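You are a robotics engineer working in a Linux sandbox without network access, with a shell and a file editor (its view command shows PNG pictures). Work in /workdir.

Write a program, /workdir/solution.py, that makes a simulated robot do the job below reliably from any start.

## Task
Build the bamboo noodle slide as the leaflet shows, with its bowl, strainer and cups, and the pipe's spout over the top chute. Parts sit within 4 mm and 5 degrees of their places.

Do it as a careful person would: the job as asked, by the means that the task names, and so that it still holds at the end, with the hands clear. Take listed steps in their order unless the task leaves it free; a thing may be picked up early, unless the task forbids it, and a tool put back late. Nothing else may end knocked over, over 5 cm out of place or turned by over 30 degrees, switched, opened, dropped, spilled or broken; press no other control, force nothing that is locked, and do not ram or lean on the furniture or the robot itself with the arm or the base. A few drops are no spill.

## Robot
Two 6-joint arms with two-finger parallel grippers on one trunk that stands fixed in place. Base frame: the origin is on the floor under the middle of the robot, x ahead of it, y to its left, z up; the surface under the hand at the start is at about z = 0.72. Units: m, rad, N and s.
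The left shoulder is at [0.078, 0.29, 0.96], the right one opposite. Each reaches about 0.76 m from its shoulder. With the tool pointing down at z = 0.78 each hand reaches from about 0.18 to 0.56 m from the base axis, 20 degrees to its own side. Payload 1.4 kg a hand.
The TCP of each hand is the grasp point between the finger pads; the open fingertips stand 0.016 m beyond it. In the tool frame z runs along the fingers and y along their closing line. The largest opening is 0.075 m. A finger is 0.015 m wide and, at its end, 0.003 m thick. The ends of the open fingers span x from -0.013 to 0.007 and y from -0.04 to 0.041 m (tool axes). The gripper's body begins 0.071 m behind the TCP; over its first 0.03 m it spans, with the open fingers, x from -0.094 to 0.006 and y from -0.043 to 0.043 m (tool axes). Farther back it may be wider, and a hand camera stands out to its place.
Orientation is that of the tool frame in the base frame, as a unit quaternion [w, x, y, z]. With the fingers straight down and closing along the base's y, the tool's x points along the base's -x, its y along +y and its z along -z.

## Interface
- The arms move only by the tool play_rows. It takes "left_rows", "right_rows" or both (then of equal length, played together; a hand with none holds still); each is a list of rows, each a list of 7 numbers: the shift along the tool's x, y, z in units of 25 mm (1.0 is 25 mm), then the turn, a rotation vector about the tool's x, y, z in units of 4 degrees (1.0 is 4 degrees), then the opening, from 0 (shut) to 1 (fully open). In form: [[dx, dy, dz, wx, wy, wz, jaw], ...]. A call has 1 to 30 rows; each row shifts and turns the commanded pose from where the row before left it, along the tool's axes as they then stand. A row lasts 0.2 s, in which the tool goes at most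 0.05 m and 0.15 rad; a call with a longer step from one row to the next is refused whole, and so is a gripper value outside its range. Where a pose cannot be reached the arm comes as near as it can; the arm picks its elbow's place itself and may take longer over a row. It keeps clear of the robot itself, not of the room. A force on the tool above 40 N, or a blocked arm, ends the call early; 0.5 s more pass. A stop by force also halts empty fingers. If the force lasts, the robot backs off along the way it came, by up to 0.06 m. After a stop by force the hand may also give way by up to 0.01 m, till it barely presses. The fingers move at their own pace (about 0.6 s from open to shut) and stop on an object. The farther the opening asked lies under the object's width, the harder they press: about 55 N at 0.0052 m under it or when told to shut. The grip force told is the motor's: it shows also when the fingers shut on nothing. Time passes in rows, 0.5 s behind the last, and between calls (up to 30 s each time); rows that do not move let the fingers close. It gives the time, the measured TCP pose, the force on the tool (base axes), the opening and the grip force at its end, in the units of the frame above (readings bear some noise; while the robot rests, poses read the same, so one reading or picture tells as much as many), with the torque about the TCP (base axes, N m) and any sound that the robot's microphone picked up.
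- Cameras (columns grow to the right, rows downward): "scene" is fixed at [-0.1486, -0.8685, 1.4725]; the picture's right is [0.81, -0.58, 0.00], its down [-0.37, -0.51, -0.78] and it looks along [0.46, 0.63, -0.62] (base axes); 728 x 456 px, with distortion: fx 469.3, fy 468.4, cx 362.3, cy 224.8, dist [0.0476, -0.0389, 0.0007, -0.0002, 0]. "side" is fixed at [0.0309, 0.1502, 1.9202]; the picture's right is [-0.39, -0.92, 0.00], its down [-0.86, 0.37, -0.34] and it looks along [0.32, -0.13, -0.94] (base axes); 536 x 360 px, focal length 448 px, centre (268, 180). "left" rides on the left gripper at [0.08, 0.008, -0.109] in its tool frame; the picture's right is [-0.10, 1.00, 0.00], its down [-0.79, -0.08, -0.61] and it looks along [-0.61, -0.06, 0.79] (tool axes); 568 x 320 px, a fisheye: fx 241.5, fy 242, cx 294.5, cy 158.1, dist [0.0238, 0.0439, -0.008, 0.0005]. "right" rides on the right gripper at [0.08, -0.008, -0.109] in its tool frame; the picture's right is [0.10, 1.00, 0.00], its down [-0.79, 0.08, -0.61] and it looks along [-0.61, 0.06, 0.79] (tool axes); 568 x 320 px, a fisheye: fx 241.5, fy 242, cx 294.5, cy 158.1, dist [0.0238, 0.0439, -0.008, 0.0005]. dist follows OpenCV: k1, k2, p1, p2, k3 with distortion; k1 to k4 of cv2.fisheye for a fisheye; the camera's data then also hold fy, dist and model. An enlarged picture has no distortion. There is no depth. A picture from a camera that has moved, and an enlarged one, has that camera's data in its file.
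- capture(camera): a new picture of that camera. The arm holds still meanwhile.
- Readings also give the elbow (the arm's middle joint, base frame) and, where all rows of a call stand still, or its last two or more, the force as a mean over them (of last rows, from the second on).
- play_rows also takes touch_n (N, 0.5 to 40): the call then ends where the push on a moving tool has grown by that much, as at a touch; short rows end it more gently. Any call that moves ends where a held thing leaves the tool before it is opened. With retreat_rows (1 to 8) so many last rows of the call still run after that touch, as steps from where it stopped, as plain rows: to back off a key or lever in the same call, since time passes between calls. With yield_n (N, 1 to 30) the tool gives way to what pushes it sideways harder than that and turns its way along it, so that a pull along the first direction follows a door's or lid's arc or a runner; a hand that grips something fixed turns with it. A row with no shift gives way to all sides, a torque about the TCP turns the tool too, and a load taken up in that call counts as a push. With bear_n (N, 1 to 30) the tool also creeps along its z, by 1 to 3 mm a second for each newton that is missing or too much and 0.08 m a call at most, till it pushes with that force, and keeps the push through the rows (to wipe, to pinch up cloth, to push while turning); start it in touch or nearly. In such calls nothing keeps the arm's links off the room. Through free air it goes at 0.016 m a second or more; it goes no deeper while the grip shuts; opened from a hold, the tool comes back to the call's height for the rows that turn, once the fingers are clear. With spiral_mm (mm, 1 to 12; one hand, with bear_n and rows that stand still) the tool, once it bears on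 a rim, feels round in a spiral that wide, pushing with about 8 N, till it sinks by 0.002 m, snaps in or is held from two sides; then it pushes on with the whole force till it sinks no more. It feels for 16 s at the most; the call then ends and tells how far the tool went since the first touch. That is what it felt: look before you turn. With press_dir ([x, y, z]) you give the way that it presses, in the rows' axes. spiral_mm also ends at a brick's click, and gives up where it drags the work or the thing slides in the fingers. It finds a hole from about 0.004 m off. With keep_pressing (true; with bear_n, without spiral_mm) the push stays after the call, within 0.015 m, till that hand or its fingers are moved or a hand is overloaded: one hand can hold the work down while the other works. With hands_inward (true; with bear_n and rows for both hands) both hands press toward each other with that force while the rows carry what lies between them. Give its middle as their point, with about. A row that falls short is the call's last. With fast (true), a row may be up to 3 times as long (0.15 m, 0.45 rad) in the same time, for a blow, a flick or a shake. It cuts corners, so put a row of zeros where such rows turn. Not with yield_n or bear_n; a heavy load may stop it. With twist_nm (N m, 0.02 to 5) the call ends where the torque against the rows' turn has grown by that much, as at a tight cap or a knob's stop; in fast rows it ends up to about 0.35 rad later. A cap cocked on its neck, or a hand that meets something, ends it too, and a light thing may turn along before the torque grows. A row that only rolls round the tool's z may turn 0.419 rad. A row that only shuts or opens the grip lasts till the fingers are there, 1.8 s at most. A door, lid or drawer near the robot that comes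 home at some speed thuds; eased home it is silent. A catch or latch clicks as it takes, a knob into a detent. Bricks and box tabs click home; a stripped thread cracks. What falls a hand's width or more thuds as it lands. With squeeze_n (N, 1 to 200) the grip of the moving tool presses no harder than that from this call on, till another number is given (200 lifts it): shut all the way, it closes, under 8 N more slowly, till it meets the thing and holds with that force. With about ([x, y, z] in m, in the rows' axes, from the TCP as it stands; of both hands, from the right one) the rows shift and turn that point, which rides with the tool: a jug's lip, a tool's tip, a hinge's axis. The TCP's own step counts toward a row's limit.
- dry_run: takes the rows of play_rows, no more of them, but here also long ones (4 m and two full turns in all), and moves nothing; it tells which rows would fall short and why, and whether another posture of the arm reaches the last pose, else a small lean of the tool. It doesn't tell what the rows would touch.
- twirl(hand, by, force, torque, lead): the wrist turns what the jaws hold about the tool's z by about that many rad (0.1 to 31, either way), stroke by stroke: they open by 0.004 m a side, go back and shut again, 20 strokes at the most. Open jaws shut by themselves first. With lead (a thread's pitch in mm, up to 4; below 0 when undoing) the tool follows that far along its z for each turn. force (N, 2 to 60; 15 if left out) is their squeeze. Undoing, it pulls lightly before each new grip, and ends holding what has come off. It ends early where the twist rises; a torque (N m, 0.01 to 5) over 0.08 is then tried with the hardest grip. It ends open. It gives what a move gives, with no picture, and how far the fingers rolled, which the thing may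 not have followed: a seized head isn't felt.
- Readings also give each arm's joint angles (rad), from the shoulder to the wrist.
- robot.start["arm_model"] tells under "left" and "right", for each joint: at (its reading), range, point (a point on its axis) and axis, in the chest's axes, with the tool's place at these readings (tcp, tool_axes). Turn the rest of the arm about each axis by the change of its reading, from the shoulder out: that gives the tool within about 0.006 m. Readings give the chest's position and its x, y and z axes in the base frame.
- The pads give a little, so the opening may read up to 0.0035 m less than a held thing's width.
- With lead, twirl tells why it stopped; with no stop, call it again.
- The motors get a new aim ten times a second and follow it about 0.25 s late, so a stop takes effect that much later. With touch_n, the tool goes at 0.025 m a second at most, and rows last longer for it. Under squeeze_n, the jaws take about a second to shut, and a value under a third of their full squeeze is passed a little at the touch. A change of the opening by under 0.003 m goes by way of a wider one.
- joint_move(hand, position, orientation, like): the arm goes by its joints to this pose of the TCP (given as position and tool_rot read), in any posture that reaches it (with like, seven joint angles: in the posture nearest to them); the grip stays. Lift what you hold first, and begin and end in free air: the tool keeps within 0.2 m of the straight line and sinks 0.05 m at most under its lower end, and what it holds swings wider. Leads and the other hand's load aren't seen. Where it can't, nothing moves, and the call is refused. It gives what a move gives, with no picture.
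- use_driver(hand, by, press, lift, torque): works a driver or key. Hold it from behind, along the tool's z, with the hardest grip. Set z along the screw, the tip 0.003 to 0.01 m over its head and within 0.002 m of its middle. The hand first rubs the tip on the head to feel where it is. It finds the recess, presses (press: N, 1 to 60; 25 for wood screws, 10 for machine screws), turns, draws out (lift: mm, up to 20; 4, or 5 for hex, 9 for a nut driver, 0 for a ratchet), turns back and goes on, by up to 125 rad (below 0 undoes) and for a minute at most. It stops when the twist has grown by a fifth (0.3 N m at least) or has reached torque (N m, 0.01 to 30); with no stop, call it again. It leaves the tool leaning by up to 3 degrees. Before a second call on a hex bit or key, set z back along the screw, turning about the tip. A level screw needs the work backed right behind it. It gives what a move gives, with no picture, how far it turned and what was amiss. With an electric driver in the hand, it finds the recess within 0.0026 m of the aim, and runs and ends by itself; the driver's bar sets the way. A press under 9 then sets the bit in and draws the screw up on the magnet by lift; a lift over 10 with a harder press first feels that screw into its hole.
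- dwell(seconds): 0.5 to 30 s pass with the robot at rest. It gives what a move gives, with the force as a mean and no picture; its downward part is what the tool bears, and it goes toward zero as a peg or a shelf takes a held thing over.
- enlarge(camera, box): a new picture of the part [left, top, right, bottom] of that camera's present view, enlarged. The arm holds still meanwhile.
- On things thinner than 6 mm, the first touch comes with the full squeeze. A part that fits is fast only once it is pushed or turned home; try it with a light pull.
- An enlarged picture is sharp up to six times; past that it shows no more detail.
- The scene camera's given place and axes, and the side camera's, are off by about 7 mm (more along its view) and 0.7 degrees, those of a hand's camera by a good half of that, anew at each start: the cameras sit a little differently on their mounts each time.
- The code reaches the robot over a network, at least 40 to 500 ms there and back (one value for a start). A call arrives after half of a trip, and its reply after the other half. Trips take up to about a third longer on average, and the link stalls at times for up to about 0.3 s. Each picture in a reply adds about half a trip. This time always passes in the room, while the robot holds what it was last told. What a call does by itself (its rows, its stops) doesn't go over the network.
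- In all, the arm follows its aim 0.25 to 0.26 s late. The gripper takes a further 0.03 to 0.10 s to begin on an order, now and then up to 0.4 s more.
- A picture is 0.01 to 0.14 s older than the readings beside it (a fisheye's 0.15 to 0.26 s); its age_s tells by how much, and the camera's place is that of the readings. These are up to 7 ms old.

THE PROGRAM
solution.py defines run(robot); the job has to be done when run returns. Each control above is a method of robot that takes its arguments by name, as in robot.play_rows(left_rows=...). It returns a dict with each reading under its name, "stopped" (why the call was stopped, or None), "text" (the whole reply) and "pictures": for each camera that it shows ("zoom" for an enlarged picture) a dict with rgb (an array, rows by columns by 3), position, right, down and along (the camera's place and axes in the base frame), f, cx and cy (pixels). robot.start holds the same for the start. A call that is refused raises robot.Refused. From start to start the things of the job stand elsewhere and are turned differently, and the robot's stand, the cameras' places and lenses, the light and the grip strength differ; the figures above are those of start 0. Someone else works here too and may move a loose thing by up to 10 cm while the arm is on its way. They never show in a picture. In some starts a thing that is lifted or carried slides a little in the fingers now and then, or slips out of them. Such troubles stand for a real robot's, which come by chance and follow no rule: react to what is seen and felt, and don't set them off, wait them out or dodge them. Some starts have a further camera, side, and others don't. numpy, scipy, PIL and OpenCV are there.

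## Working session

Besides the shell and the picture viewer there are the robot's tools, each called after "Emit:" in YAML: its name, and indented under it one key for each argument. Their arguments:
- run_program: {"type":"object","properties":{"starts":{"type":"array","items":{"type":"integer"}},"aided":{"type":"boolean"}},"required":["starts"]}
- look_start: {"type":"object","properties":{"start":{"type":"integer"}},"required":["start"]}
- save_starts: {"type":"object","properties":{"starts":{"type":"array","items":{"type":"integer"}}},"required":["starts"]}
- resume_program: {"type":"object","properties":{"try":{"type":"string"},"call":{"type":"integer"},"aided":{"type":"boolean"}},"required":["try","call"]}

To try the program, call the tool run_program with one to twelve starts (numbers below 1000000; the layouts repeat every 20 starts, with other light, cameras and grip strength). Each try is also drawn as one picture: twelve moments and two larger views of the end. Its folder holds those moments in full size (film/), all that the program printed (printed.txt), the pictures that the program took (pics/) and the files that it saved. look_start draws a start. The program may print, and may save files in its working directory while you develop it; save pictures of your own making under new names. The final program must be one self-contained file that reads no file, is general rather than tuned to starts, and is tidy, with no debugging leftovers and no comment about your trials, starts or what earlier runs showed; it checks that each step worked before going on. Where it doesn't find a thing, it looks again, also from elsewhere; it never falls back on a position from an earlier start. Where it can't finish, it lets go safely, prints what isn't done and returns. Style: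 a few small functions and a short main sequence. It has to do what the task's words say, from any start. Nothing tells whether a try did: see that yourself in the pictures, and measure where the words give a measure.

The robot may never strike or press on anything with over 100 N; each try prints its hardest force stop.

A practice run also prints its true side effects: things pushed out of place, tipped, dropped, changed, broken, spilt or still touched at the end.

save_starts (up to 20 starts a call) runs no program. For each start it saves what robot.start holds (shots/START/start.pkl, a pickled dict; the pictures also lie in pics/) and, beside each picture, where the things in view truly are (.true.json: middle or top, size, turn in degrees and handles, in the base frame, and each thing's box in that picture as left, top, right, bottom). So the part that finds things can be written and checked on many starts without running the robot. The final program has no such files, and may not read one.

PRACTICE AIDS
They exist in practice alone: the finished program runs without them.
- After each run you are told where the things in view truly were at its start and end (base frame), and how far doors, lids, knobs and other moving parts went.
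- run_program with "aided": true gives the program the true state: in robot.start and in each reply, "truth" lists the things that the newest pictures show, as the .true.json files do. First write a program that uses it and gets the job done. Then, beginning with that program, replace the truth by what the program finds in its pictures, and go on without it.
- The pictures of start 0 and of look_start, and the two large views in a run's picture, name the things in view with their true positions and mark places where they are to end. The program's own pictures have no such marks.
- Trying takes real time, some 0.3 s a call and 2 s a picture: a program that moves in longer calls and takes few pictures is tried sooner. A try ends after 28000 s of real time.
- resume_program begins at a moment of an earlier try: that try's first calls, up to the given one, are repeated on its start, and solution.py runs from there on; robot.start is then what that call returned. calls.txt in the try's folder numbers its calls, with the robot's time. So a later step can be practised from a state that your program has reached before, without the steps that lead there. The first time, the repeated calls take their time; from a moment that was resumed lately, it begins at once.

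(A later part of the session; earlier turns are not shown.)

```bash
cd /workdir/src; cat p9_find.py pa_survey.py
```

```text
# ---------------------------------------------------------------- finding things

TABLE_SPAN = (0.15, -0.82), (0.84, 0.68)
UPRIGHT = np.eye(4)
# How well a thing is known when it has just been found; one that has fallen may rest on something.
ROUGH, ASKEW = spread_of(4, 1, 0.4, 3), spread_of(4, 3, 3, 3)


def resting_ways(kind):
    """The ways a thing may rest on a level surface, the usual one first."""
    if kind == "cup":
        return [UPRIGHT, shift(-0.025, 0, 0.0211) @ turn(1, np.radians(84.5))]
    if kind == "chute":
        return [UPRIGHT, *(shift(z=0.023) @ turn(0, np.radians([81, -81])) @ inv(CHUTE_AXIS))]
    if kind in LENGTHS:
        lying = shift(-LENGTHS[kind] / 2000, 0, 0.012) @ turn(1, np.pi / 2)
        return [UPRIGHT, *(lying @ turn(2, np.radians([83, -83] if kind == "pipe" else [0])))]
    return [UPRIGHT]


def lies(pose):
    return pose[..., 2, 2] < 0.7


@functools.cache
def template(kind, way, bearing, elevation):
    """Points on and beside a thing's edges, and their tones against the table's, from one direction."""
    solid = Solid(MESHES[kind], resting_ways(kind)[way])
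    middle = apply(solid.pose, solid.mesh.centre).mean(0)
    pose = shift(*middle) @ turn(2, bearing) @ turn(1, -np.pi / 2 - elevation) @ shift(z=-0.7)
    half = int(norm(apply(solid.pose, solid.mesh.centre) - middle, axis=1).max() / 0.0012) + 16
    view = View({"rgb": np.zeros((2 * half, 2 * half, 3)), "f": 560, "cx": half, "cy": half}, pose)
    sketch, dice = Sketch(view, [solid]), np.random.default_rng(0)
    points = apply(solid.pose, dice.choice(sketch.edges(0)[0], 160)) + dice.normal(0, 0.004, (160, 2)) @ pose[:3, :2].T
    return points, sample(tones(blurred(sketch.colour[sketch.faces], 2)), view.project(points)) - tones(GREY)


def table_grid(step, span=TABLE_SPAN):
    (x0, y0), (x1, y1) = span
    cells = np.mgrid[x0:x1:step, y0:y1:step].reshape(2, -1).T
    return np.c_[cells, np.full(len(cells), TABLE)]


class Scan:
    """A view made ready for searching: its tones against the table's, where neither the robot nor a known thing is."""

    def __init__(self, view, known=(), on_decks=False):
        self.view, sketch = view, Sketch(view, known)
        hidden = (sketch.faces >= 0) & ~(sketch.flat[sketch.faces] & on_decks)
        hidden = cv2.dilate(hidden.astype(np.uint8), np.ones((3, 3)))
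        cells = table_grid(0.02, ((0.28, -0.6), (0.7, 0.5)))
        pixels = view.project(cells)
        shown = view.shows(pixels) & (sample(hidden, pixels) == 0)
        shown = shown if shown.sum() > 10 else np.ones(len(cells), bool)
        distance = np.percentile(norm(cells[shown] - view.pose[:3, 3], axis=1), 25)
        image = tones(blurred(view.picture["rgb"], max(0.6, 0.002 * view.focal[0] / distance)))
        table = sample(image, pixels[shown])
        image -= np.median(table[table[:, 2] >= np.median(table[:, 2])], 0)
        usable = view.shows(np.stack(np.indices(hidden.shape)[::-1], -1)) & (hidden == 0)
        self.image = np.dstack([image, usable]).astype(np.float32)

    def match(self, kind, way, poses, count):
        """How much of the thing would show at each pose, and how alike the picture is there (at most 1)."""
        eye = apply(inv(poses), self.view.pose[None, :3, 3])[:, 0]
        bins = np.round([np.arctan2(eye[:, 1], eye[:, 0]) * 8 / np.pi % 16, np.arcsin(unit(eye)[:, 2]) * 12 / np.pi])
        if kind in ROUND and way == 0:
            poses, bins[0] = poses @ turn(2, np.arctan2(eye[:, 1], eye[:, 0])), 0
        keys, frames = (bins[0] % 16 * 8 + np.clip(bins[1], 1, 6)).astype(int), inv(self.view.pose) @ poses
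        near = self.view.shows(self.view.pixels(frames[:, :3, 3]), -20)
        shown, alike = np.zeros((2, len(poses)))
        for key in np.unique(keys[near]):
            points, expected = (a[:count] for a in template(kind, way, key // 8 * np.pi / 8, key % 8 * np.pi / 12))
            batch = np.flatnonzero(near & (keys == key))
            for k in np.array_split(batch, len(batch) // 20000 + 1):
                found = sample(self.image, self.view.pixels(apply(frames[k], points).astype(np.float32)))
                weight, a, b = found[..., 3:], expected + 0 * found[..., :3], found[..., :3]
                for tone in a, b:
                    tone -= (tone * weight).sum(1, keepdims=True) / (weight.sum(1, keepdims=True) + 1e-6) * [0.4, 0.4, 0.9]
                shown[k] = weight.mean((1, 2))
                alike[k] = 2 * (weight * a * b).sum((1, 2)) / ((weight * (a * a + b * b)).sum((1, 2)) + 1e-6)
        return shown ** 3, alike


def resemblance(scans, kind, way, poses, count=160):
    shown, alike = np.stack([scan.match(kind, way, poses, count) for scan in scans], 1)
    return (shown * alike).sum(0) / (shown.sum(0) + 0.3)


def grounded(bench, poses):
    """Sets frames down on the table, or on the base or the holder where one is under them."""
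    poses = poses.copy()
    poses[:, 2, 3] = TABLE
    for thing in bench.known():
        if thing.kind in DECKS:
            length, width, height = np.divide(DECKS[thing.kind], 1000)
            on = (np.abs(apply(inv(thing.pose), poses[:, :3, 3])[:, :2]) < (length / 2, width / 2)).all(1)
            poses[on, 2, 3] += height
    return poses


def table_top(scans):
    """The area in which the views show mostly the table's plain tone or glare, and a margin for what things hide of it."""
    cells = table_grid(0.02)
    found = np.array([sample(scan.image, scan.view.project(cells)) for scan in scans])
    plain = (norm(found[..., :2], axis=-1) < 0.13) | (found[..., 2] > 0.08)
    seen, plain = found[..., 3].sum(0), (found[..., 3] * plain).sum(0)
    area = ((seen > 0.9) & (plain > 0.7 * seen)).reshape(len(np.unique(cells[:, 0])), -1)
    return Delaunay(cells[binary_dilation(binary_opening(area, np.ones((3, 3))), iterations=5).ravel(), :2])


def span_for(bench, kind):
    """The part of the table to search: the base is ahead, the leaflet behind that, and the holder under the longer posts."""
    posts = [post.pose[:2, 3] for post in bench.known("yellow") + bench.known("blue")]
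    if kind == "holder" and posts:
        return np.median(posts, 0) + [[-0.07], [0.07]]
    if kind == "leaflet":
        return bench.base.pose[:2, 3] + [(0.14, -0.3), (0.36, 0.3)]
    return ((0.25, -0.45), (0.78, 0.35)) if kind == "base" else TABLE_SPAN


def candidates(bench, scans, kind, way=0, area=None):
    """The likeliest places of a thing that rests in this way, within an area if one is given, as (resemblance, pose)."""
    slim = way == 0 and kind in (*ROUND, "pipe")
    step = 0.006 if slim else 0.014 if kind in ("base", "leaflet") else 0.012 if kind == "cup" else 0.009
    cells = table_grid(step, span_for(bench, kind))
    poses = grounded(bench, shift(*(cells[area.find_simplex(cells[:, :2]) >= 0] if area else cells).T))
    if slim and kind in LENGTHS and not bench.known("holder"):
        poses = np.r_[poses, shift(z=DECKS["holder"][2] / 1000) @ poses]
    if kind == "leaflet":
        poses = (poses[:, None] @ turn(2, np.radians(np.arange(-115, -64, 5)))).reshape(-1, 4, 4)
    elif not slim:
        middles = poses[:, :3, 3] + [0, 0, 0.04 if (kind, way) == ("chute", 0) else 0.012]
        found = np.array([sample(scan.image, scan.view.project(middles)) for scan in scans])
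        coloured = (found[..., 3] * (norm(found[..., :2], axis=-1) > 0.1)).sum(0) > 0.55 * found[..., 3].sum(0)
        poses = (poses[coloured | (kind in ("cup", "holder")), None] @ turn(2, np.arange(40) * np.pi / 20)).reshape(-1, 4, 4)
    for count, keep in (max(16, 600000 // (len(poses) + 5000)), len(poses) // 25 + 200), (120, 300):
        poses = poses[np.argsort(-resemblance(scans, kind, way, poses, count))[:keep]]
    results = []
    while len(poses) and len(results) < 8:
        results.append(polished(bench, scans, kind, way, poses[0], step))
        turned = 0 if slim else norm(poses[:, :3, 0] - poses[0, :3, 0], axis=1)
        poses = poses[norm(poses[:, :3, 3] - poses[0, :3, 3], axis=1) + 0.02 * turned > 0.03]
    return sorted(results, key=lambda result: -result[0])


def polished(bench, scans, kind, way, pose, step):
    """The best resemblance and pose near a rough one."""
    for size in 0.6, 0.6, 0.35, 0.2:
        poses = pose @ frame(np.r_[[np.zeros(6)], bench.dice.normal(0, size, (60, 6)) * [step, step, 0, 0, 0, 0.12]])
        scores = resemblance(scans, kind, way, poses)
        pose = poses[scores.argmax()]
    return scores.max(), pose @ resting_ways(kind)[way]


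def evidence(views, solid, others):
    """The share of a solid's edges that the views show where it is thought to be; NaN if it is in none of them."""
    found, seen, spread = 0, 0, np.diag(spread_of(3, 3, 1, 3) ** 2)
    for view in views:
        if view.shows(view.project(apply(solid.pose, solid.mesh.cloud(0.03)))).any():
            points, normals, steps = Sketch(view, [solid, *others]).edges(0)
            if len(points) >= 14:
                T = inv(view.pose) @ solid.pose @ shift(*points.mean(0))
                found += len(points) * Outline(view, T, spread, points - points.mean(0), normals, steps).fit()[0]
                seen += len(points)
    return found / seen if seen else np.nan


def with_spout_found(bench, views, pose):
    """The pipe's frame, turned to where its spout shows best."""
    poses = pose @ turn(2, np.arange(30) * np.pi / 15)
    views = [*views, *(bench.picture(name, apply(poses, MESHES["spout"].centre).reshape(-1, 3)) for name in bench.fixed)]
    return poses[np.nan_to_num([evidence(views, Solid(MESHES["spout"], pose), bench.known()) for pose in poses]).argmax()]


def spout_turn(bench, view, pipe, degrees):
    """How far a view shows the spout turned from where it is thought to be, give or take so much; and the weight of that."""
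    points, normals, steps = bench.sketch(view, [pipe]).edges(0, 2000)
    top, spread, out = shift(z=0.22), np.diag(spread_of(0.7, 0.7, 0.2, degrees) ** 2), norm(points[:, :2], axis=1) > 0.014
    if out.sum() < 20:
        return 0, 0
    share, change, H, _ = Outline(view, inv(view.pose) @ pipe.pose @ top, spread, points[out] - top[:3, 3], normals[out], steps[out]).fit()
    return change[5], (share > GONE) * share * (1 / inv(inv(spread) + H)[5, 5] - 1 / spread[5, 5])


def find_spout(bench, pipe):
    """Measures the pipe's turn, which only its spout tells, in the cameras that show that. Gives whether they did."""
    box, views = apply(pipe.pose, list(itertools.product((-0.04, 0.08), (-0.05, 0.05), (0.16, 0.25)))), []
    for name in bench.cameras:
        if (norm(bench.sketch(bench.view(name), [pipe]).edges(0)[0][:, :2], axis=1) > 0.014).sum() > 3:
            views.append(bench.picture(name, box))
            bench.learn(name, views[-1], [pipe])
    for degrees in 10, 4, 3:
        turns, weights = np.transpose([(0, 1), *(spout_turn(bench, view, pipe, degrees) for view in views)])
        pipe.offset = pipe.offset @ turn(2, np.average(turns, weights=weights))
    return weights.sum() > np.radians(1.5) ** -2


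def close_evidence(bench, solid):
    """The best share of a solid's edges that a close-up shows; NaN if no camera shows it."""
    others = [thing for thing in bench.known() if thing is not solid]
    return np.fmax.reduce([np.nan, *(evidence([view], solid, others) for view in bench.close_ups(solid).values())])


def sightings(bench, views, kind, area):
    """Poses at which the views seem to show such a thing, the plain ones first: on the table, then on the base or the holder."""
    for on_decks in False, True:
        scans, doubtful = [Scan(view, bench.known(), on_decks) for view in views], []
        for way in range(len(resting_ways(kind))):
            for score, pose in candidates(bench, scans, kind, way, area):
                share = evidence(views, Solid(MESHES[kind], pose), bench.known()) if score > 0.2 else 0
                if share > FOUND and score + share > 1.05:
                    yield pose
                elif share > (0.2 if kind == "leaflet" else FOUND):
                    doubtful.append((score + share - 0.1 * (way > 0), pose))
        yield from (pose for _, pose in sorted(doubtful, key=lambda one: -one[0]))


def seek(bench, views, thing, effort):
    """Looks for a lost thing, the more widely and readily the greater the effort. Close-ups decide where a moved thing is."""
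    best, place, first = np.interp(effort, (0, 3), (0.53, FOUND)), None, thing.anchor is None
    for pose in sightings(bench, views, thing.kind, bench.table if effort < 3 else None):
        pose = with_spout_found(bench, views, pose) if thing.kind == "pipe" else pose
        share = np.nan if first else close_evidence(bench, Solid(thing.mesh, pose))
        note("sighted", thing, pose[:3, 3], pose[2, 2], share)
        if share > best or (np.isnan(share) and place is None):
            best, place = np.fmax(share, best), pose
        if share > SURE or first:
            break
    if place is not None:
        thing.put(place, ASKEW if lies(place) and not first else ROUGH)
        thing.lost = False


# ---------------------------------------------------------------- taking stock

def viewpoint(bench, arm, points, worth, floor, taken=()):
    """Joint angles from which the hand's camera shows the most of some points, unlike those already taken."""
    q = bench.dice.uniform((-0.9, -0.5, 0.7, -0.1, 0.9, -1.9), (1.3, 1.1, 2.2, 0.9, 2.25, 1.9), (2500, 6))
    q[:, 3] = np.pi - q[:, 1:4].sum(1)
    q = q[arm.slack(q) > 0.08]
    field = bench.view(arm.hand)
    field.blockers = [Solid(arm.mesh, arm.pose), arm.limbs()[-1]]
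    sketch, cameras = Sketch(field, []), arm.base() @ forward(arm.hand, q) @ inv(arm.pose) @ field.pose
    seen = apply(inv(cameras), points)
    pixels = field.pixels(seen)
    shown = (field.shows(pixels, 20) & (sketch.face_at(pixels) < 0)) * np.minimum(0.3 / norm(seen, axis=-1), 1)
    score = shown @ worth / worth.sum()
    for other in taken:
        score *= np.minimum(norm((q - other) * [1.5, 1.5, 1.5, 1, 1, 0.5], axis=1), 1.2)
    order = np.argsort(-score)[:400]
    order = order[Room(bench, floor=floor).clearance(arm, q[order], arm.gap).min(1) > 0.03]
    if not len(order):
        raise Setback(f"the {arm.hand} arm has no free place to look from")
    return q[order[0]], shown[order[0]]


def find_base(bench, name, view):
    """Looks for the base in one camera's view."""
    for _, pose in candidates(bench, [Scan(view)], "base"):
        bench.base.put(pose, spread_of(25, 0, 0, 4))
        if bench.learn(name, view, [bench.base]).get(bench.base, 0) > FOUND:
            bench.base.lost = False
            return


def glance(bench):
    """A view from each camera, fitted to the base, which is sought first if it is not where it was."""
    views = {name: bench.picture(name) for name in (*bench.fixed, *bench.arms)}
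    for hand, arm in bench.arms.items():
        bench.learn(hand, views[hand], [arm])
    bench.base.lost = bench.base.lost or evidence(views.values(), bench.base, bench.known()[1:]) < GONE
    for name, view in views.items():
        if bench.base.lost:
            find_base(bench, name, view)
    for name, view in views.items():
        bench.learn(name, view, bench.known("base"))
    return list(views.values())


def survey(bench):
    """Shows the table to each hand's camera from a few places, which also tells the arms' errors."""
    views, cells = [], table_grid(0.05, ((0.2, -0.7), (0.72, 0.56)))
    points = np.r_[cells, cloud_of(bench.known("base"), 0.06)]
    worth = np.r_[np.ones(len(cells)), np.full(len(points) - len(cells), 0.8)]
    for hand, arm in bench.arms.items():
        taken = [PARKED]
        for _ in range(4):
            q, shown = viewpoint(bench, arm, points, worth, ABOVE_ALL, taken)
            travel(bench, arm, q, ABOVE_ALL)
            views.append(bench.picture(hand))
            if bench.base.lost:
                find_base(bench, hand, views[-1])
            else:
                bench.learn(hand, views[-1], [bench.base])
            taken.append(q)
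            worth[:len(cells)] *= 1 - 0.9 * shown[:len(cells)]
        park(bench, arm, ABOVE_ALL)
    return views


def missing(bench, views, thing):
    """Whether neither the views nor close-ups show a part where it was. Out of sight, it stays as it was thought to be."""
    share = evidence(views, thing, [other for other in bench.known() if other is not thing])
    if share < 0.4: note("stock", thing, share)
    if np.isnan(share) or share > (FOUND if thing.lost else GONE):
        return thing.lost and np.isnan(share)
    share = close_evidence(bench, thing)
    note("closer", thing, share)
    return not share > FOUND


def take_stock(bench, covered=()):
    """Makes sure of where everything is. What is missing is sought from here, then with the arms parked, then from all round."""
    for effort in range(2 if bench.table is None else 0, 4):
        for arm in bench.arms.values() if effort else ():
            park(bench, arm, ABOVE_ALL)
        views = glance(bench)
        if effort > 1:
            views += survey(bench)
        if bench.base.lost:
            continue
        bench.table = bench.table or table_top([Scan(view) for view in views])
        for thing in bench.things:
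            if thing.kind in WIDTHS and thing not in covered and (thing.carrier or not thing.lost):
                thing.lost = missing(bench, views, thing)
        for thing in bench.things:
            if thing.lost and (effort or (thing.kind in WIDTHS and not thing.carrier)):
                seek(bench, views, thing, effort)
                note("sought", effort, thing, thing.lost or thing.pose[:3, 3])
        points = cloud_of(bench.known(), 0.015)
        bench.safe = bench.safe or Delaunay(points[points[:, 2] < TABLE + 0.008, :2])
        if not any(thing.lost for thing in bench.things if thing.kind in WIDTHS or effort == 2):
            return
    if bench.base.lost:
        raise Setback("the base is not in sight")
```

```bash
cd /workdir/src; cat pb_plan.py
```

```text
# ---------------------------------------------------------------- choosing a hand and a grasp

WIDTHS = {"cup": 0.052, "bowl": 0.005, "strainer": 0.010, "chute": 0.046, "wall": 0.006, **dict.fromkeys(LENGTHS, 0.024)}
OPENINGS = {hold: max(width + 0.015, 0.024) for hold, width in WIDTHS.items()}
# Ranges of where along a part it is pinched and how deep between the pads (mm), and of the tool's tilt and roll (degrees).
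PINCHES = {"cup": [(47, 47), (-3, -3), (-60, 30), (0, 0)], "bowl": [(35, 35), (3, 3), (-60, 30), (-8, -8)],
           "strainer": [(30, 30), (8, 10.5), (-60, 30), (-4, -4)], "chute": [(-100, 60), (-7, 1), (-60, 30), (-19, 19)],
           "wall": [(-90, 50), (0, 0), (-55, 40), (22, 36)],
           **{kind: [(max(top - 110, 32), top - 7), (2, 12), (-90, 45), (0, 0)] for kind, top in LENGTHS.items()}}
LYING_PINCHES = {**PINCHES, "cup": [(25, 47), (-3, 6), (-110, 110), (0, 0)],
                 **{kind: [(12, top - 7), (6, 14), (-110, 110), (0, 0)] for kind, top in LENGTHS.items()}}
WALLS = {"bowl": 45.3, "strainer": 44.8}
BACK_OFF, LIFT = 0.065, 0.04
SPINS = turn(2, np.arange(24) * np.pi / 12)
# Costs of moves.
EASY, FAIR, HARD, HOPELESS = 2.2, 6, 10, 25
Move = collections.namedtuple("Move", "cost arm thing hold grasp goal")


def cheapest(moves):
    return min(moves, key=lambda move: move.cost, default=Move(np.inf, *[None] * 5))


def hands_and_holds(bench, thing):
    """A part is held in the way of its kind. A chute may also be pinched by one wall, and a fallen one only so."""
    holds = [thing.kind] if thing.kind != "chute" else ["wall"] if lies(thing.pose) else ["chute", "wall"]
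    return itertools.product(bench.arms.values(), holds)


@functools.cache
def surface_of(kind):
    return tree_of(MESHES[kind].cloud(0.002))


def pinches(kind, hold, poses, shares):
    """Tool frames in a part's frame, each from five numbers between 0 and 1, and how awkward each is."""
    low, high = np.transpose((LYING_PINCHES if lies(poses).all() else PINCHES)[hold])
    place, depth, tilt, roll = (low + shares[:, :4] * (high - low)).T
    yaw = np.pi * (np.round(shares[:, 4] * 3) if kind in ("chute", *WALLS) else 2 * shares[:, 4])
    costs = (tilt / 110) ** 2 + np.maximum(depth - 4, 0) / 12 + (kind == "chute") * ((place + 20) / 70) ** 2
    if hold == "wall":
        # The inner finger lies along a chord of the trough, from the rim to the fingertip.
        side, chord = np.where(shares[:, 4] < 0.5, -1, 1), np.radians(roll)
        point = CHUTE_AXIS @ shift(place / 1000) @ turn(0, -side * chord) @ shift(0, side * (0.0115 + 0.0095 * np.cos(chord)))
        depth = 16 - 19 * np.sin(chord)
        costs += 1 + ((roll - 27) / 12) ** 2
    elif hold == "chute":
        # From the side, the fingers have to reach past the far rim, and to meet that first.
        point = CHUTE_AXIS @ shift(place / 1000) @ turn(0, np.radians(roll)) @ shift(0, -roll * np.abs(roll) / 460e3, -np.abs(roll) / 4.4e3)
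        costs += (roll / 18) ** 2 + (depth + 7) / 12
    else:
        point = shift(0, WALLS.get(kind, 0) / 1000, place / 1000) @ turn(0, np.radians(roll))
    if kind in LENGTHS:
        # A cane is best held well below its top, and so that the hand's camera does not see it end on.
        costs += np.maximum(place + 8 - 0.9 * LENGTHS[kind], 0) / 12 + 1.2 * np.exp(-((tilt + 36) / 12) ** 2)
    frames = point @ turn(2, yaw) @ turn(0, np.pi) @ turn(1, np.radians(tilt)) @ shift(0.002 - depth / 5000, 0, -depth / 1000)
    balls = np.concatenate([hand_balls(round(OPENINGS[hold] * 1000)), *(balls for link, balls in LIMB_BALLS if link == 5)])
    gaps = surface_of(kind).query(apply(frames, balls[:, :3]), distance_upper_bound=0.045)[0] - balls[:, 3]
    clear = (gaps > 0.003 + 0.04 * norm(balls[:, :3], axis=1)).all(1)
    if kind == "pipe":
        shut = hand_balls(round(WIDTHS[kind] * 1000))
        clear &= (surface_of("spout").query(apply(frames, shut[:, :3]), distance_upper_bound=0.045)[0] > shut[:, 3] + 0.006).all(1)
    return frames, np.where(clear, costs, np.inf)


def rate(room, arm, hold, poses, grasps):
    """For each pose of a part and each grasp: the cost of coming in, holding and lifting, and the tool's frame."""
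    tools = poses[:, None, None] @ (SPINS if hold in ROUND else SPINS[:1])[:, None] @ grasps
    stages = tools, tools @ shift(z=-0.4 * BACK_OFF), tools @ shift(z=-BACK_OFF), shift(z=LIFT) @ tools
    q = np.array([arm.solve(stage) for stage in stages])
    slack = arm.slack(q).min(0)
    comfort = np.where(slack > 0.01, np.inf, -np.inf)
    for stage, gaps in (0, OPENINGS), (1, OPENINGS), (2, OPENINGS), (3, WIDTHS), (0, WIDTHS):
        free = comfort > 0
        comfort[free] = np.minimum(comfort[free], room.comfort(arm, q[stage, free], gaps[hold]))
    costs = np.maximum(comfort, 0.25) ** -2 + 60 * np.maximum(0.25 - comfort, 0) + (0.12 / np.clip(slack, 0.01, 0.4)) ** 2
    return costs.min(1), np.take_along_axis(tools, costs.argmin(1)[:, None, :, None, None], 1)[:, 0]


def good_grasps(bench, room, arm, kind, hold, poses, many):
    """Unlike grasps that suit a part at all these poses, and their costs: drawn by chance, then bettered step by step."""
    def judged(shares):
        frames, costs = pinches(kind, hold, poses, shares)
        clear = np.isfinite(costs)
        rated, tools = rate(room, arm, hold, poses, frames[clear])
        frames[clear], costs[clear] = inv(poses[0]) @ tools[0], costs[clear] + rated.sum(0)
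        return frames, costs

    count = 48 if many else 12
    drawn = 4 * count if kind in ROUND else 1500
    shares = np.clip(bench.dice.uniform(-0.1, 1.1, (drawn, 5)), 0, 1)
    frames, costs = judged(shares)
    keep = np.argsort(costs * bench.dice.uniform(1, count / 8, drawn))[:count]
    for size in 0.12, 0.08, 0.05, 0.03:
        if EASY < costs[keep].min() < np.inf:
            steps = bench.dice.normal(0, size, (drawn // 6 // count + 3, count, 5))
            shares = np.clip([shares[keep], *(shares[keep] + steps)], 0, 1).reshape(-1, 5)
            frames, costs = judged(shares)
            keep = costs.reshape(-1, count).argmin(0) * count + np.arange(count)
    keep = keep[costs[keep] <= max(costs[keep].min(), HOPELESS)]
    return frames[keep], costs[keep]


def free_spots(bench, room, thing):
    """Poses on open parts of the table: upright, and lying too for a thing that lies."""
    spots = []
    for way in resting_ways(thing.kind)[:None if lies(thing.pose) else 1]:
        places = bench.dice.uniform(bench.safe.min_bound, bench.safe.max_bound, (3000, 2))
        poses = shift(*places.T, TABLE) @ turn(2, bench.dice.uniform(0, 2 * np.pi, 3000)) @ way
        points = apply(poses, thing.mesh.cloud(0.025))
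        inside = (bench.safe.find_simplex(points[..., :2]) >= 0) | (points[..., 2] > TABLE + 0.02)
        poses, points = poses[inside.all(1)], points[inside.all(1)]
        spots += list(poses[room.free(points).min(1) > 0.035][:40 if thing.kind in ROUND else 400])
    return np.reshape(spots, (-1, 4, 4))


def wariness(bench, arm, thing, count):
    """Extra costs for some grasps of a thing with which this hand has failed, so that it is tried in another way."""
    return bench.mishaps[arm, thing] * bench.dice.uniform(1, 1.6, count)


def legs(bench, room, thing, pose, spots):
    """For each spot, the easiest move of a thing between a pose and that spot."""
    moves, many = [], lies(thing.pose) or thing.kind not in ROUND
    for arm, hold in hands_and_holds(bench, thing):
        grasps, costs = good_grasps(bench, room, arm, thing.kind, hold, pose[None], many)
        totals = rate(room, arm, hold, spots, grasps)[0] + costs + wariness(bench, arm, thing, len(costs))
        moves.append([Move(total.min(), arm, thing, hold, grasps[total.argmin()], spot) for total, spot in zip(totals, spots)])
    return [cheapest(options) for options in zip(*moves)]


def direct_move(bench, thing, goal):
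    room, moves = Room(bench, [thing]), []
    for arm, hold in hands_and_holds(bench, thing):
        grasps, costs = good_grasps(bench, room, arm, thing.kind, hold, np.array([thing.pose, goal]), lies(thing.pose))
        costs += wariness(bench, arm, thing, len(costs))
        moves += [Move(cost, arm, thing, hold, grasp, None) for grasp, cost in zip(grasps, costs)]
    return cheapest(moves)


def staging_move(bench, thing, goal):
    """The easiest move of a thing to a spot from which it can go on to its goal, or else to one that both hands reach well.

    Its cost is that of the moves that follow too."""
    room, moves = Room(bench, [thing]), []
    spots = free_spots(bench, room, thing)
    for first, second in zip(*(legs(bench, room, thing, pose, spots) for pose in (thing.pose, goal))):
        before, after = (norm(pose[:2, 3] - (0.3, 0)) for pose in (thing.pose, first.goal))
        moves.append(first._replace(cost=first.cost + 2 + min(second.cost, FAIR + 20 * after if after < before - 0.1 else np.inf)))
    return cheapest(moves)


def taking_cost(bench, thing, without=()):
    room = Room(bench, [thing, *without])
    return min(good_grasps(bench, room, arm, thing.kind, hold, thing.pose[None], True)[1].min()
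               for arm, hold in hands_and_holds(bench, thing))


def clearing_move(bench, thing, loose):
    """A move that takes a loose neighbour out of the way, if such make a thing hard to take."""
    def distance(pose):
        return norm(pose[..., :2, 3] - thing.pose[:2, 3], axis=-1)

    near = [other for other in loose if 0 < distance(other.pose) < 0.15]
    if taking_cost(bench, thing) < max(FAIR, taking_cost(bench, thing, near) + 2):
        return None
    for other in sorted(near, key=lambda other: min(taking_cost(bench, thing, [other]), HOPELESS) + 20 * distance(other.pose)):
        room = Room(bench, [other])
        spots = free_spots(bench, room, other)
        move = cheapest(legs(bench, room, other, other.pose, spots[distance(spots) > 0.17]))
        if move.cost < FAIR:
            return move


def best_move(bench, things, goal, loose):
    """The next move towards getting one of some things to a goal: straight there, to a spot, or of a thing that is in the way."""
    move = cheapest(direct_move(bench, thing, goal) for thing in things)
    if move.cost > FAIR:
        move = cheapest([move, *(staging_move(bench, thing, goal) for thing in things)])
    if move.cost > HARD:
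        move = next(filter(None, (clearing_move(bench, thing, loose) for thing in things)), move)
    return move
```

```bash
cd /workdir/src; cat pc_hand.py pd_job.py
```

```text
# ---------------------------------------------------------------- picking and placing

# How far a part sinks into its seat from where it may first touch it, and how far aside it may then be.
DEPTHS = {"cup": 0.005, "bowl": 0.005, "strainer": 0.008, "chute": 0.0115, **dict.fromkeys(LENGTHS, 0.016)}
AIMS = {"cup": 0.0014, "bowl": 0.0012, "strainer": 0.0015, "chute": 0.002, **dict.fromkeys(LENGTHS, 0.002)}
# How much farther the hand is sent, to press it home; the strainer is let go just above the bowl's rim.
PRESSES = {"cup": 0.002, "bowl": 0.002, "strainer": -0.002, "chute": 0.001, **dict.fromkeys(LENGTHS, 0.003)}
# From this high it settles by itself when it is let go.
SETTLES = collections.defaultdict(lambda: 0.003, strainer=0.011, chute=0.006)
IN_HAND = {hold: np.r_[np.full(3, 0.002), np.radians([5, 4, 8] if width < 0.02 else [2, 3, 3])] for hold, width in WIDTHS.items()}
NUDGE = spread_of(1, 0, 0, 0.25)
EMPTY = 0.0015


def misfit(thing, goal):
    """A thing's shift and turn from a goal; a round thing's turn about its own axis does not count."""
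    off = inv(goal) @ thing.pose
    return unframe(off @ turn(2, -yaw_of(off)) if thing.kind in ROUND else off)


def aside(thing, goal):
    """How far a thing's feet are beside their places."""
    feet = np.outer(CHUTE_FEET if thing.kind == "chute" else [0], X) / 1000
    return norm((apply(thing.pose, feet) - apply(goal, feet))[:, :2], axis=1).max()


def sits(thing, goal, high=0.003):
    """Whether a thing is in its place, and all the way down."""
    off, points = misfit(thing, goal), thing.mesh.cloud(0.01)
    return aside(thing, goal) < 0.004 and norm(off[3:]) < np.radians(3.5) and (apply(frame(off), points) - points)[:, 2].max() < high


def look(bench, arm, thing, landmarks=(), sure=lambda: True):
    """Learns from the hand's camera, and from others unless that makes sure. Gives how well the thing and a landmark show."""
    def shown(shares):
        return min(shares[thing], max((shares[landmark] for landmark in landmarks), default=1))

    things = [*landmarks, thing]
    shares = bench.study({arm.hand: bench.picture(arm.hand)}, things)
    if shown(shares) < FOUND or not sure():
        closer = bench.study(bench.close_ups(thing, arm.hand), things)
        shares = {one: max(shares[one], closer[one]) for one in things}
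    if thing.kind == "pipe":
        find_spout(bench, thing)
    return shown(shares)


def sight(bench, arm, thing, least):
    """Finds a part that is to be taken where it was, or else plainly and close by in the hand's camera."""
    if look(bench, arm, thing) < least:
        thing.loosen(spread_of(10, 0, 0, 5))
        thing.lost = bench.study({arm.hand: bench.picture(arm.hand)}, [thing])[thing] < 0.5
    if thing.lost:
        raise Setback(f"the {thing.kind} is not where it was")


def ways_held(bench, arm):
    """How the part may sit in the tool's frame, and how unlikely that is: as before, as taken, slid down or along, or otherwise."""
    kind, held = arm.held.kind, inv(arm.pose) @ arm.held.pose
    yield held, 0
    yield arm.taken @ turn(2, yaw_of(inv(arm.taken) @ held) * (kind in ROUND)), 0
    for way in 0.008, 0.016, 0.024:
        yield shift(*-way * arm.pose[2, :3] * [1, 0, 1]) @ held, 0.04
    axis, length = (CHUTE_AXIS[:3, 0], 250) if kind == "chute" else (Z, LENGTHS.get(kind, 0))
    for way in np.outer(np.arange(9, 0.4 * length, 9), [1, -1]).ravel():
        yield held @ shift(*way / 1000 * axis), 0.06
    for slide in bench.dice.normal(0, [2, 1, 2, 1, 2.5, 1], (30, 6)):
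        yield frame(slide * IN_HAND[arm.hold]) @ held, 0.03 + 0.012 * norm(slide)


def find_in_hand(bench, arm, landmarks=()):
    """Finds how the part sits between the fingers, where it may have slid."""
    thing, tries = arm.held, []
    views = {arm.hand: bench.picture(arm.hand), **bench.close_ups(thing, arm.hand)}
    shares = bench.study(views, landmarks) if landmarks else {}
    before = inv(arm.pose) @ thing.pose
    for held, doubt in ways_held(bench, arm):
        with bench.belief.supposing():
            thing.put(arm.pose @ held, IN_HAND[arm.hold], arm)
            found = [share for name, view in views.items() for share in bench.learn(name, view, [thing]).values()]
        tries.append((np.mean(found or 0) - doubt, held))
        if len(tries) >= 5 and max(score for score, _ in tries) > 0.55:
            break
    thing.put(arm.pose @ max(tries, key=lambda one: one[0])[1], IN_HAND[arm.hold], arm)
    note("in hand", thing, len(views), len(tries), *(round(t[0], 2) for t in tries[:5]), max(t[0] for t in tries))
    if min(bench.study(views, [thing])[thing], max(shares.values(), default=1)) < (FOUND if landmarks else GONE):
        raise Setback(f"the {thing.kind} or the base does not show where it should be")
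    note("slid", unframe(inv(arm.pose) @ thing.pose @ inv(before)))
    if thing.kind == "pipe":
        find_spout(bench, thing)


def pick(bench, arm, thing, hold, grasp):
    arm.reset(arm.command)
    arm.hold = hold
    arm.opening, width = OPENINGS[arm.hold], WIDTHS[arm.hold]
    travel(bench, arm, arm.solve(thing.pose @ grasp @ shift(z=-BACK_OFF)))
    for tries in range(4):
        sight(bench, arm, thing, GONE if tries else FOUND)
        near = thing.pose @ grasp @ shift(z=-0.028)
        if tries == 3 or (tries and norm((inv(near) @ arm.pose)[:2, 3]) < 0.003):
            break
        arm.run_up(near, -near[:3, 2])
    arm.glide(thing.pose @ grasp)
    note("at grasp", unframe(inv(thing.pose @ grasp) @ arm.pose))
    arm.grip(0)
    if not 0.75 * width - 0.002 < arm.gap < width + 0.007:
        thing.lost = True
        raise Setback(f"the {thing.kind} was not caught")
    arm.held, arm.origin, arm.taken = thing, thing.pose, inv(arm.pose) @ thing.pose
    thing.put(thing.pose, IN_HAND[arm.hold], arm)
    note("gap", arm.gap)
    arm.glide(shift(z=LIFT) @ arm.pose, 0.005)
    find_in_hand(bench, arm)


def tool_for(arm, goal, height):
    """The tool's frame that has the held part this high over a goal."""
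    return shift(z=height) @ goal @ inv(arm.held.pose) @ arm.pose


def carry(bench, arm, goals):
    """Takes the held part over the easiest of some goals, and gives that one. A round part's frame is turned to match it."""
    thing, grasp = arm.held, inv(arm.held.pose) @ arm.pose
    costs, tools = rate(Room(bench), arm, arm.hold, shift(z=0.006) @ goals, grasp[None])
    if not (costs < 2 * HOPELESS).any():
        raise Setback(f"the {thing.kind} sits badly in the hand")
    goal, tool = goals[costs.argmin()], tools[costs.argmin(), 0]
    thing.offset = thing.offset @ turn(2, -yaw_of(inv(goal) @ tool @ inv(grasp)))
    travel(bench, arm, arm.solve(tool_for(arm, goal, LIFT)))
    return goal


def withdraw(arm, opening):
    arm.grip(opening)
    poses = arm.pose @ shift(z=np.linspace(0, -BACK_OFF, 9))
    arm.glide(poses[np.cumprod(arm.slack(arm.solve(poses[1:])) > -0.02).sum()], 0.008)


def release(arm, goal, carrier=None):
    thing, arm.held = arm.held, None
    thing.put(goal @ turn(2, yaw_of(inv(goal) @ thing.pose)), spread_of(2, 2, 2, 2), carrier)
    withdraw(arm, OPENINGS[arm.hold])


def set_down(bench, arm, goals):
    """Puts the held part on the table, to be taken anew."""
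    thing, goal = arm.held, carry(bench, arm, goals)
    with contextlib.suppress(Setback):
        find_in_hand(bench, arm)
    arm.run_up(tool_for(arm, goal, 0.014), Z)
    look(bench, arm, thing)
    arm.glide(tool_for(arm, goal, -0.003), 0.003)
    note("set", thing, misfit(thing, goal), arm.force)
    if thing.pose[2, 3] > goal[2, 3] + 0.008:
        raise Setback(f"the {thing.kind} does not come down to the table")
    release(arm, goal)
    if look(bench, arm, thing) < GONE:
        thing.lost = True
        raise Setback(f"the {thing.kind} did not stay where it was put")
    note("released", thing, misfit(thing, goal))


def aim(bench, arm, seat):
    """Holds the part just over its seat, by what the cameras show. Gives the shift that makes up for the arm's steady error."""
    thing, trim, sag = arm.held, np.eye(4), 0
    for tries in range(6):
        height = DEPTHS[seat.kind] + (0.008 if tries else 0.011)
        arm.run_up(tool_for(arm, seat.pose @ trim, height + sag), Z)
        if look(bench, arm, thing, bench.landmarks()) < FOUND:
            find_in_hand(bench, arm, bench.landmarks())
        off = misfit(thing, seat.pose)
        note("ran up", thing, off, trim[:2, 3] * 1e3)
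        trim[:2, 3], sag = np.clip(trim[:2, 3] - 0.4 * off[:2], -0.003, 0.003), np.clip(sag + 0.7 * (height - off[2]), 0, 0.008)
        if aside(thing, seat.pose) < AIMS[seat.kind] * (1 + tries / 6) and norm(off[3:]) < np.radians(1.5):
            break
    return trim


def stir(arm, goal, height):
    """Works a part that has caught on an edge into its seat: presses it down lightly and leads it round in circles."""
    angles, radii = np.arange(30) * np.pi / 4, 0.007 * np.sin(np.linspace(0.2, np.pi, 30))
    arm.follow(arm.reach(shift(radii * np.cos(angles), radii * np.sin(angles)) @ tool_for(arm, goal, height)), press=1.5)


def lower(bench, arm, seat, trim):
    """Sinks the part into its seat. Gives whether it is home."""
    thing, depth, press = arm.held, DEPTHS[seat.kind], PRESSES[seat.kind]

    def home():
        return sits(thing, seat.pose, SETTLES[seat.kind])

    first = max(depth - 0.008, -press) if press > 0 else -press
    arm.glide(tool_for(arm, seat.pose @ trim, first), 0.0025)
    note("lowered", thing, misfit(thing, seat.pose), arm.force)
    if press > 0 and misfit(thing, seat.pose)[2] > max(first + 0.003, 0.002):
        stir(arm, seat.pose, depth - 0.003)
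        note("stirred", thing, misfit(thing, seat.pose), arm.force)
    if misfit(thing, seat.pose)[2] > max(-press, 0) + 0.001:
        arm.glide(tool_for(arm, seat.pose, -press), 0.003)
        note("pressed", thing, misfit(thing, seat.pose), arm.force)
    thing.loosen(IN_HAND[arm.hold] / 2)
    bench.base.loosen(NUDGE)
    look(bench, arm, thing, bench.landmarks(), sure=home)
    note("seen down", thing, misfit(thing, seat.pose))
    return home()


def insert(bench, arm, seat):
    """Puts the held part into its seat."""
    thing = arm.held
    carry(bench, arm, seat.pose[None])
    for _ in range(4):
        arm.reset(arm.command)
        bench.base.loosen(NUDGE)
        find_in_hand(bench, arm, bench.landmarks())
        if lower(bench, arm, seat, aim(bench, arm, seat)):
            break
        arm.glide(shift(z=DEPTHS[seat.kind] + 0.018 - misfit(thing, seat.pose)[2]) @ arm.pose, 0.004)
    else:
        raise Setback(f"the {seat.kind} does not go into its seat")
    release(arm, seat.pose, bench.base)
    if look(bench, arm, thing, bench.landmarks(), sure=lambda: sits(thing, seat.pose, 0.002)) < FOUND or not sits(thing, seat.pose):
        raise Setback(f"the {seat.kind} does not sit right")
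    note("released", thing, misfit(thing, seat.pose))
    seat.checked = True
    if seat.kind in LENGTHS:
        thing.put(seat.pose @ turn(2, yaw_of(inv(seat.pose) @ thing.pose)), spread_of(0.3, 0.2, 0.2, 1), bench.base)


# ---------------------------------------------------------------- the job

class Seat:
    """Where a part belongs on the base; the cover is the seat of what rests on that part."""

    def __init__(self, bench, kind, name, offset, cover=None):
        self.bench, self.kind, self.name, self.offset, self.cover = bench, kind, name, offset, cover
        self.checked = False

    @property
    def pose(self):
        return self.bench.base.pose @ self.offset

    @property
    def thing(self):
        """The part that is in the seat, or nearly."""
        return next((thing for thing in self.bench.known(self.kind) if norm(misfit(thing, self.pose)[:3]) < 0.03), None)

    @property
    def filled(self):
        """Once a part has been checked from close by, later views from afar are allowed more error."""
        return not self.bench.base.lost and self.thing is not None and sits(self.thing, self.pose, 0.005 if self.checked else 0.003)

    @property
    def covered(self):
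        return self.cover is not None and self.cover.filled


def leaflet_steps(bench):
    """The seats, in the leaflet's order."""
    deck = DECKS["base"][2]
    bowl = spot(RINGS["bowl"][0], deck)
    strainer = Seat(bench, "strainer", "the strainer", bowl @ shift(z=STRAINER_SEAT))
    seats = [Seat(bench, "cup", "a cup", spot(xy, deck)) for xy in RINGS["cup"]]
    seats += [Seat(bench, "bowl", "the bowl", bowl, strainer), strainer]
    for colour in "red", "yellow", "blue":
        a, b = np.array(SOCKETS[colour])
        offset = spot((a + b) / 2, deck + LENGTHS[colour]) @ turn(2, np.arctan2(*(b - a)[::-1])) @ spot((-np.mean(CHUTE_FEET), 0))
        chute = Seat(bench, "chute", f"the chute on the {colour} posts", offset)
        seats += [*(Seat(bench, colour, f"a {colour} post", spot(xy, deck), chute) for xy in (a, b)), chute]
    return [*seats, Seat(bench, "pipe", "the pipe", spot(SOCKETS["pipe"][0], deck))]


def fill(bench, seats, seat):
    """Takes a part to a seat, or makes a move that prepares for it."""
    placed = [other.thing for other in seats]
    loose = [thing for thing in bench.known() if thing.kind in WIDTHS and thing not in placed]
    things = [seat.thing] if seat.thing else [thing for thing in loose if thing.kind == seat.kind]
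    move = best_move(bench, things, shift(z=max(-2 * PRESSES[seat.kind], 0)) @ seat.pose, loose)
    if move.cost > HOPELESS:
        raise Setback(f"no hand can bring {seat.name}")
    note("move", move.thing, move.arm.hand, move.cost, move.hold, unframe(move.grasp), move.goal is None)
    for arm in bench.arms.values():
        if arm is not move.arm:
            park(bench, arm)
    try:
        pick(bench, move.arm, move.thing, move.hold, move.grasp)
        if move.goal is None:
            insert(bench, move.arm, seat)
        else:
            set_down(bench, move.arm, move.goal[None])
    except Setback:
        bench.mishaps[move.arm, move.thing] += 0.3 if move.thing.lost else 1
        raise


def empty_hands(bench):
    """Sets down what a hand still holds, and takes note of what it has lost."""
    for arm in bench.arms.values():
        thing = arm.held
        if thing and arm.opening == 0:
            arm.grip(0)
        if thing and arm.gap > EMPTY:
            with contextlib.suppress(Setback):
                arm.glide(shift(z=0.025) @ arm.pose, 0.004)
            spots = free_spots(bench, Room(bench), thing)
            try:
                set_down(bench, arm, spots)
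            finally:
                if arm.held:
                    set_down(bench, arm, arm.origin[None])
        elif thing:
            arm.held, thing.lost = None, True
            thing.put(arm.origin, ROUGH)
        if arm.opening == 0:
            withdraw(arm, min(arm.gap + 0.018, FULL_GAP))


def check_spout(bench, pipe):
    """Measures the turn of the pipe in its seat, from closer by if need be. If the spout is not there, it is sought all round."""
    if find_spout(bench, pipe):
        return
    for arm in bench.arms.values():
        spout = apply(pipe.pose, MESHES["spout"].cloud(0.02))
        travel(bench, arm, viewpoint(bench, arm, spout, np.ones(len(spout)), ABOVE_ALL)[0], ABOVE_ALL)
        found = find_spout(bench, pipe)
        if not found:
            pipe.put(with_spout_found(bench, [bench.picture(arm.hand)], pipe.pose), NUDGE, bench.base)
            found = find_spout(bench, pipe)
        park(bench, arm, ABOVE_ALL)
        if found:
            return
    raise Setback("the spout's turn cannot be seen")


def inspect(bench, seats):
    """Looks the finished slide over, with the hands clear of it."""
    for arm in bench.arms.values():
        park(bench, arm)
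    points, pipe = cloud_of([seat.thing for seat in seats], 0.03)[1:], seats[-1].thing
    things = {seat: seat.thing for seat in seats if not seat.covered}
    for thing in things.values():
        thing.loosen(spread_of(1, 1, 0.7, 0.7))
    views = {name: bench.picture(name, points) for name in bench.cameras}
    bench.study(views, [*bench.landmarks(), *(thing for thing in things.values() if thing is not pipe)])
    for seat, thing in things.items():
        if not seat.filled:
            thing.loosen(spread_of(2, 2, 1.5, 1.5))
            bench.study(bench.close_ups(thing), [bench.base, thing])
        thing.lost = missing(bench, views.values(), thing)
    check_spout(bench, pipe)
    for seat, thing in things.items():
        note("final", thing, thing.lost, misfit(thing, seat.pose))
        if not seat.filled:
            raise Setback(f"{seat.name} is out of place")


def build(bench, seats):
    """Takes stock and works on the first seat that is not filled, again and again, till all are or one will not be."""
    moves, setbacks, seat = collections.Counter(), collections.Counter(), None
    while moves[seat] < 16 and setbacks[seat] < 6:
        try:
            empty_hands(bench)
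            take_stock(bench, [seat.thing for seat in seats if seat.covered])
            seat = next((seat for seat in seats if not seat.filled), None)
            if seat is None:
                return inspect(bench, seats)
            moves[seat] += 1
            fill(bench, seats, seat)
        except Setback as reason:
            print("Setback:", reason)
            note("SETBACK", reason)
            setbacks[seat] += 1


def main(robot):
    bench = Bench(robot)
    seats = leaflet_steps(bench)
    with contextlib.suppress(Setback):
        for arm in bench.arms.values():
            arm.travel([arm.joints() - [0, 0.25, 0, 0, 0, 0], PARKED])
    build(bench, seats)
    with contextlib.suppress(Setback):
        empty_hands(bench)
        for arm in bench.arms.values():
            park(bench, arm)
    missing = [seat.name for seat in seats if not seat.filled]
    print("Not in place: " + ", ".join(missing) if missing else "The slide is built.")
```

```bash
cd /workdir; ls runs | tr '\n' ' '; du -sh runs; df -h . | tail -1; ls runs/018_start214; for r in 017_start102 017_start107 017_start113 018_start214 015_start27; do echo == $r; grep -v " see " runs/$r/notes.txt | grep -n -i -A3 -B3 "SETBACK" | head -24 | cut -c1-170; done
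```

```text
002_start0 003_start0 004_start0 005_start0 006_start4 007_start0 007_start6 008_start0 008_start6 009_start0 009_start4 010_start1 011_start2 012_start1 013_start2 013_start3 014_start23 014_start24 014_start34 014_start35 015_start20 015_start21 015_start26 015_start27 015_start28 015_start29 015_start36 015_start38 015_start43 015_start54 016_start40 016_start63 017_start102 017_start104 017_start105 017_start107 017_start110 017_start111 017_start112 017_start113 017_start115 017_start117 017_start118 017_start119 018_start200 018_start201 018_start202 018_start203 018_start207 018_start208 018_start209 018_start211 018_start213 018_start214 018_start216 018_start217 019_start300 019_start304 019_start305 019_start306 019_start308 019_start310 019_start312 019_start314 019_start315 019_start316 019_start318 019_start319 17G	runs
/dev/vda        252G   21G   61G  26% /
calls.txt
film
film.png
log.pkl
notes.txt
pics
printed.txt
solution.py
t0.txt
== 017_start102
161-371 721s move chute left 3.45 [-40.7 1.6 43.4 | 14.5 137.9 31.8] True
162-378 745s at grasp [0.8 -0.2 0.9 | 0.1 -0.1 -0.1]
163-379 746s gap 0.042
164:381 751s SETBACK the left arm was stopped: stopped in row 10 (left hand): the held thing left the tool; the commanded pose is now the measured one
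165-390 756s sighted chute [0.417 0.167 0.736] 0.156 0.203
166-392 756s sighted chute [0.415 0.17  0.736] 0.156 0.573
167-394 756s sighted chute [0.425 0.172 0.736] 0.156 0.549
--
177-414 808s set chute [-1.4 -1.5 -1.2 | -0.2 0.0 -0.1] [-1.7  0.1  3. ]
178-417 812s released chute [-0.2 -0.2 -0.1 | 0.1 -0.2 -0.1]
179-421 812s move chute right 2.89 [-20.9 0.9 43.1 | -153.2 0.1 13.1] True
180:425 831s SETBACK the chute is not where it was
181-431 831s sighted chute [0.503 0.25  0.72 ] 1 0.846
182-431 831s sought 0 chute [0.503 0.25  0.72 ]
183-431 831s move chute left 6.08 [-54.5 2.2 43.5 | 13.0 151.8 45.3] True
184-438 860s at grasp [1.7 -0.5 -1.2 | 0.1 0.1 -0.0]
185:439 862s SETBACK the chute was not caught
186-445 866s stock cup 0.343
187-447 866s sighted chute [0.464 0.248 0.736] 0.156 0.245
188-449 866s sighted chute [0.462 0.25  0.736] 0.156 0.241
--
195-463 866s sighted chute [0.498 0.233 0.736] 0.156 0.548
196-465 866s sighted chute [0.5   0.232 0.736] 0.156 0.597
197-465 866s sought 0 chute [0.5   0.232 0.736]
== 017_start107
167-403 688s gap 0.0364
168-407 691s in hand chute 3 5 0.88 0.88 0.83 0.28 0.21 0.881
169-407 691s slid [-0.7 1.7 0.6 | 7.3 -0.7 -9.9]
170:409 697s SETBACK the left arm was stopped: stopped in row 19 (left hand): the held thing left the tool; the commanded pose is now the measured one
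171-418 702s sighted chute [ 0.211 -0.045  0.736] 0.156 0.277
172-420 702s sighted chute [0.651 0.117 0.736] 0.156 0.508
173-422 702s sighted chute [ 0.211 -0.109  0.736] 0.156 0.31
--
177-430 702s sighted chute [0.646 0.117 0.736] 0.156 0.504
178-432 702s sighted chute [ 0.211 -0.107  0.736] 0.156 0.331
179-432 702s sought 0 chute [0.651 0.117 0.736]
180:432 702s SETBACK no hand can bring the chute on the blue posts
181:436 702s SETBACK no hand can bring the chute on the blue posts
182:440 702s SETBACK no hand can bring the chute on the blue posts
183:444 702s SETBACK no hand can bring the chute on the blue posts
184:448 702s SETBACK no hand can bring the chute on the blue posts
== 017_start113
183-410 724s released blue [-0.7 0.1 -1.0 | -0.8 -0.2 -0.0]
184-414 724s move chute left 4 [-47.6 2.3 42.8 | 18.6 129.9 34.9] True
185-421 744s at grasp [1.1 -1.0 -1.5 | 0.2 0.0 0.4]
186:422 745s SETBACK the chute was not caught
187-430 749s sighted chute [0.475 0.196 0.72 ] 1 0.902
188-430 749s sought 0 chute [0.475 0.196 0.72 ]
189-430 749s move chute left 3.94 [-44.2 2.2 42.7 | 18.5 128.0 33.1] True
190-436 762s at grasp [1.7 -0.1 -0.2 | -0.1 0.2 0.2]
191-437 763s gap 0.0401
192:439 766s SETBACK the left arm was stopped: stopped in row 9 (left hand): the held thing left the tool; the commanded pose is now the measured one
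193-448 771s sighted chute [0.438 0.199 0.736] 0.156 0.248
194-450 771s sighted chute [0.438 0.204 0.736] 0.156 0.254
195-452 771s sighted chute [0.565 0.211 0.736] 0.156 0.381
== 018_start214
183-382 747s lowered chute [-1.5 0.6 3.2 | 0.1 -0.1 -0.2] [ 1.5 -1.1  2.2]
184-383 749s pressed chute [-4.7 -0.0 4.6 | -0.1 1.0 -0.2] [ 4.3 -3.7  1.3]
185-386 749s seen down chute [-3.1 -0.3 2.4 | -0.4 0.9 -0.1]
186:387 752s SETBACK the chute does not go into its seat
187-393 761s in hand chute 3 5 0.83 0.82 0.75 0.71 0.4 0.831
188-393 761s slid [0.6 -0.3 0.5 | -0.9 -0.2 0.9]
189-396 768s set chute [-1.8 -3.0 2.9 | -0.9 0.6 0.2] [-3.3 -0.3  3.8]
--
256-597 1042s final cup False [1.2 -0.3 -0.9 | -0.4 -0.4 -0.0]
257-597 1042s final strainer False [0.9 0.5 0.1 | -0.1 0.0 -0.0]
258-597 1042s final chute False [-4.4 -2.1 -5.9 | -2.1 2.0 0.1]
259:597 1042s SETBACK the chute on the red posts is out of place
260-601 1042s move chute right 2.41 chute [38.3 -0.1 44.0 | 0.7 -152.1 -4.6] True
261-607 1073s at grasp [0.3 -1.3 0.3 | 0.4 -0.1 -0.0]
262-608 1075s gap 0.0447
--
270-624 1095s lowered chute [-1.7 0.6 3.5 | 0.2 -0.3 0.1] [0.4 0.2 2.2]
271-625 1096s pressed chute [-2.1 1.2 0.8 | 0.2 0.6 0.1] [-0.7  0.3  2.3]
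272-626 1096s seen down chute [-0.9 0.7 0.7 | -0.1 0.4 0.5]
273:631 1101s SETBACK the chute does not sit right
274-635 1101s stock chute 0.189
275-637 1101s closer chute 0.167
276-642 1109s stock chute 0.22
--
== 015_start27
92-189 364s move chute left 2.16 [-30.6 0.2 46.6 | 4.8 138.8 10.2] True
93-196 386s at grasp [1.8 -0.2 -0.8 | -0.1 0.1 -0.1]
94-197 387s gap 0.0445
95:199 391s SETBACK the left arm was stopped: stopped in row 10 (left hand): the held thing left the tool; the commanded pose is now the measured one
96-206 396s sought 0 chute [0.547 0.271 0.72 ]
97-206 396s move chute left 2.12 [-38.3 0.3 46.7 | 6.1 146.2 15.4] True
98:209 405s SETBACK the chute is not where it was
99-213 405s stock 0 bowl 0.309
100-213 405s sought 0 chute [0.551 0.271 0.72 ]
101-213 405s move chute left 2.28 [-41.2 0.4 46.6 | 6.6 149.7 18.6] True
--
190-391 712s slid [-4.6 -0.3 -1.3 | -1.3 -0.3 -2.8]
191-393 719s in hand blue 41 0.372 0.372
192-393 719s slid [-0.5 -0.6 2.1 | -3.5 0.6 -3.6]
193:395 723s SETBACK the blue or the base does not show where it should be
194-400 734s in hand blue 9 0.457 0.491
195-400 734s slid [1.1 -0.5 -2.1 | -1.3 0.4 -1.2]
196-403 741s set blue [8.2 -14.4 20.3 | -2.9 -1.5 0.0] [-0.8 -2.2 11.3]
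--
211-434 783s stock 0 chute 0.347
212-434 783s stock 0 yellow 0.104
213-434 783s sought 0 yellow [ 0.24  -0.002  0.732]
214:434 783s SETBACK no hand can bring a yellow post
215-438 783s stock 0 chute 0.31
```

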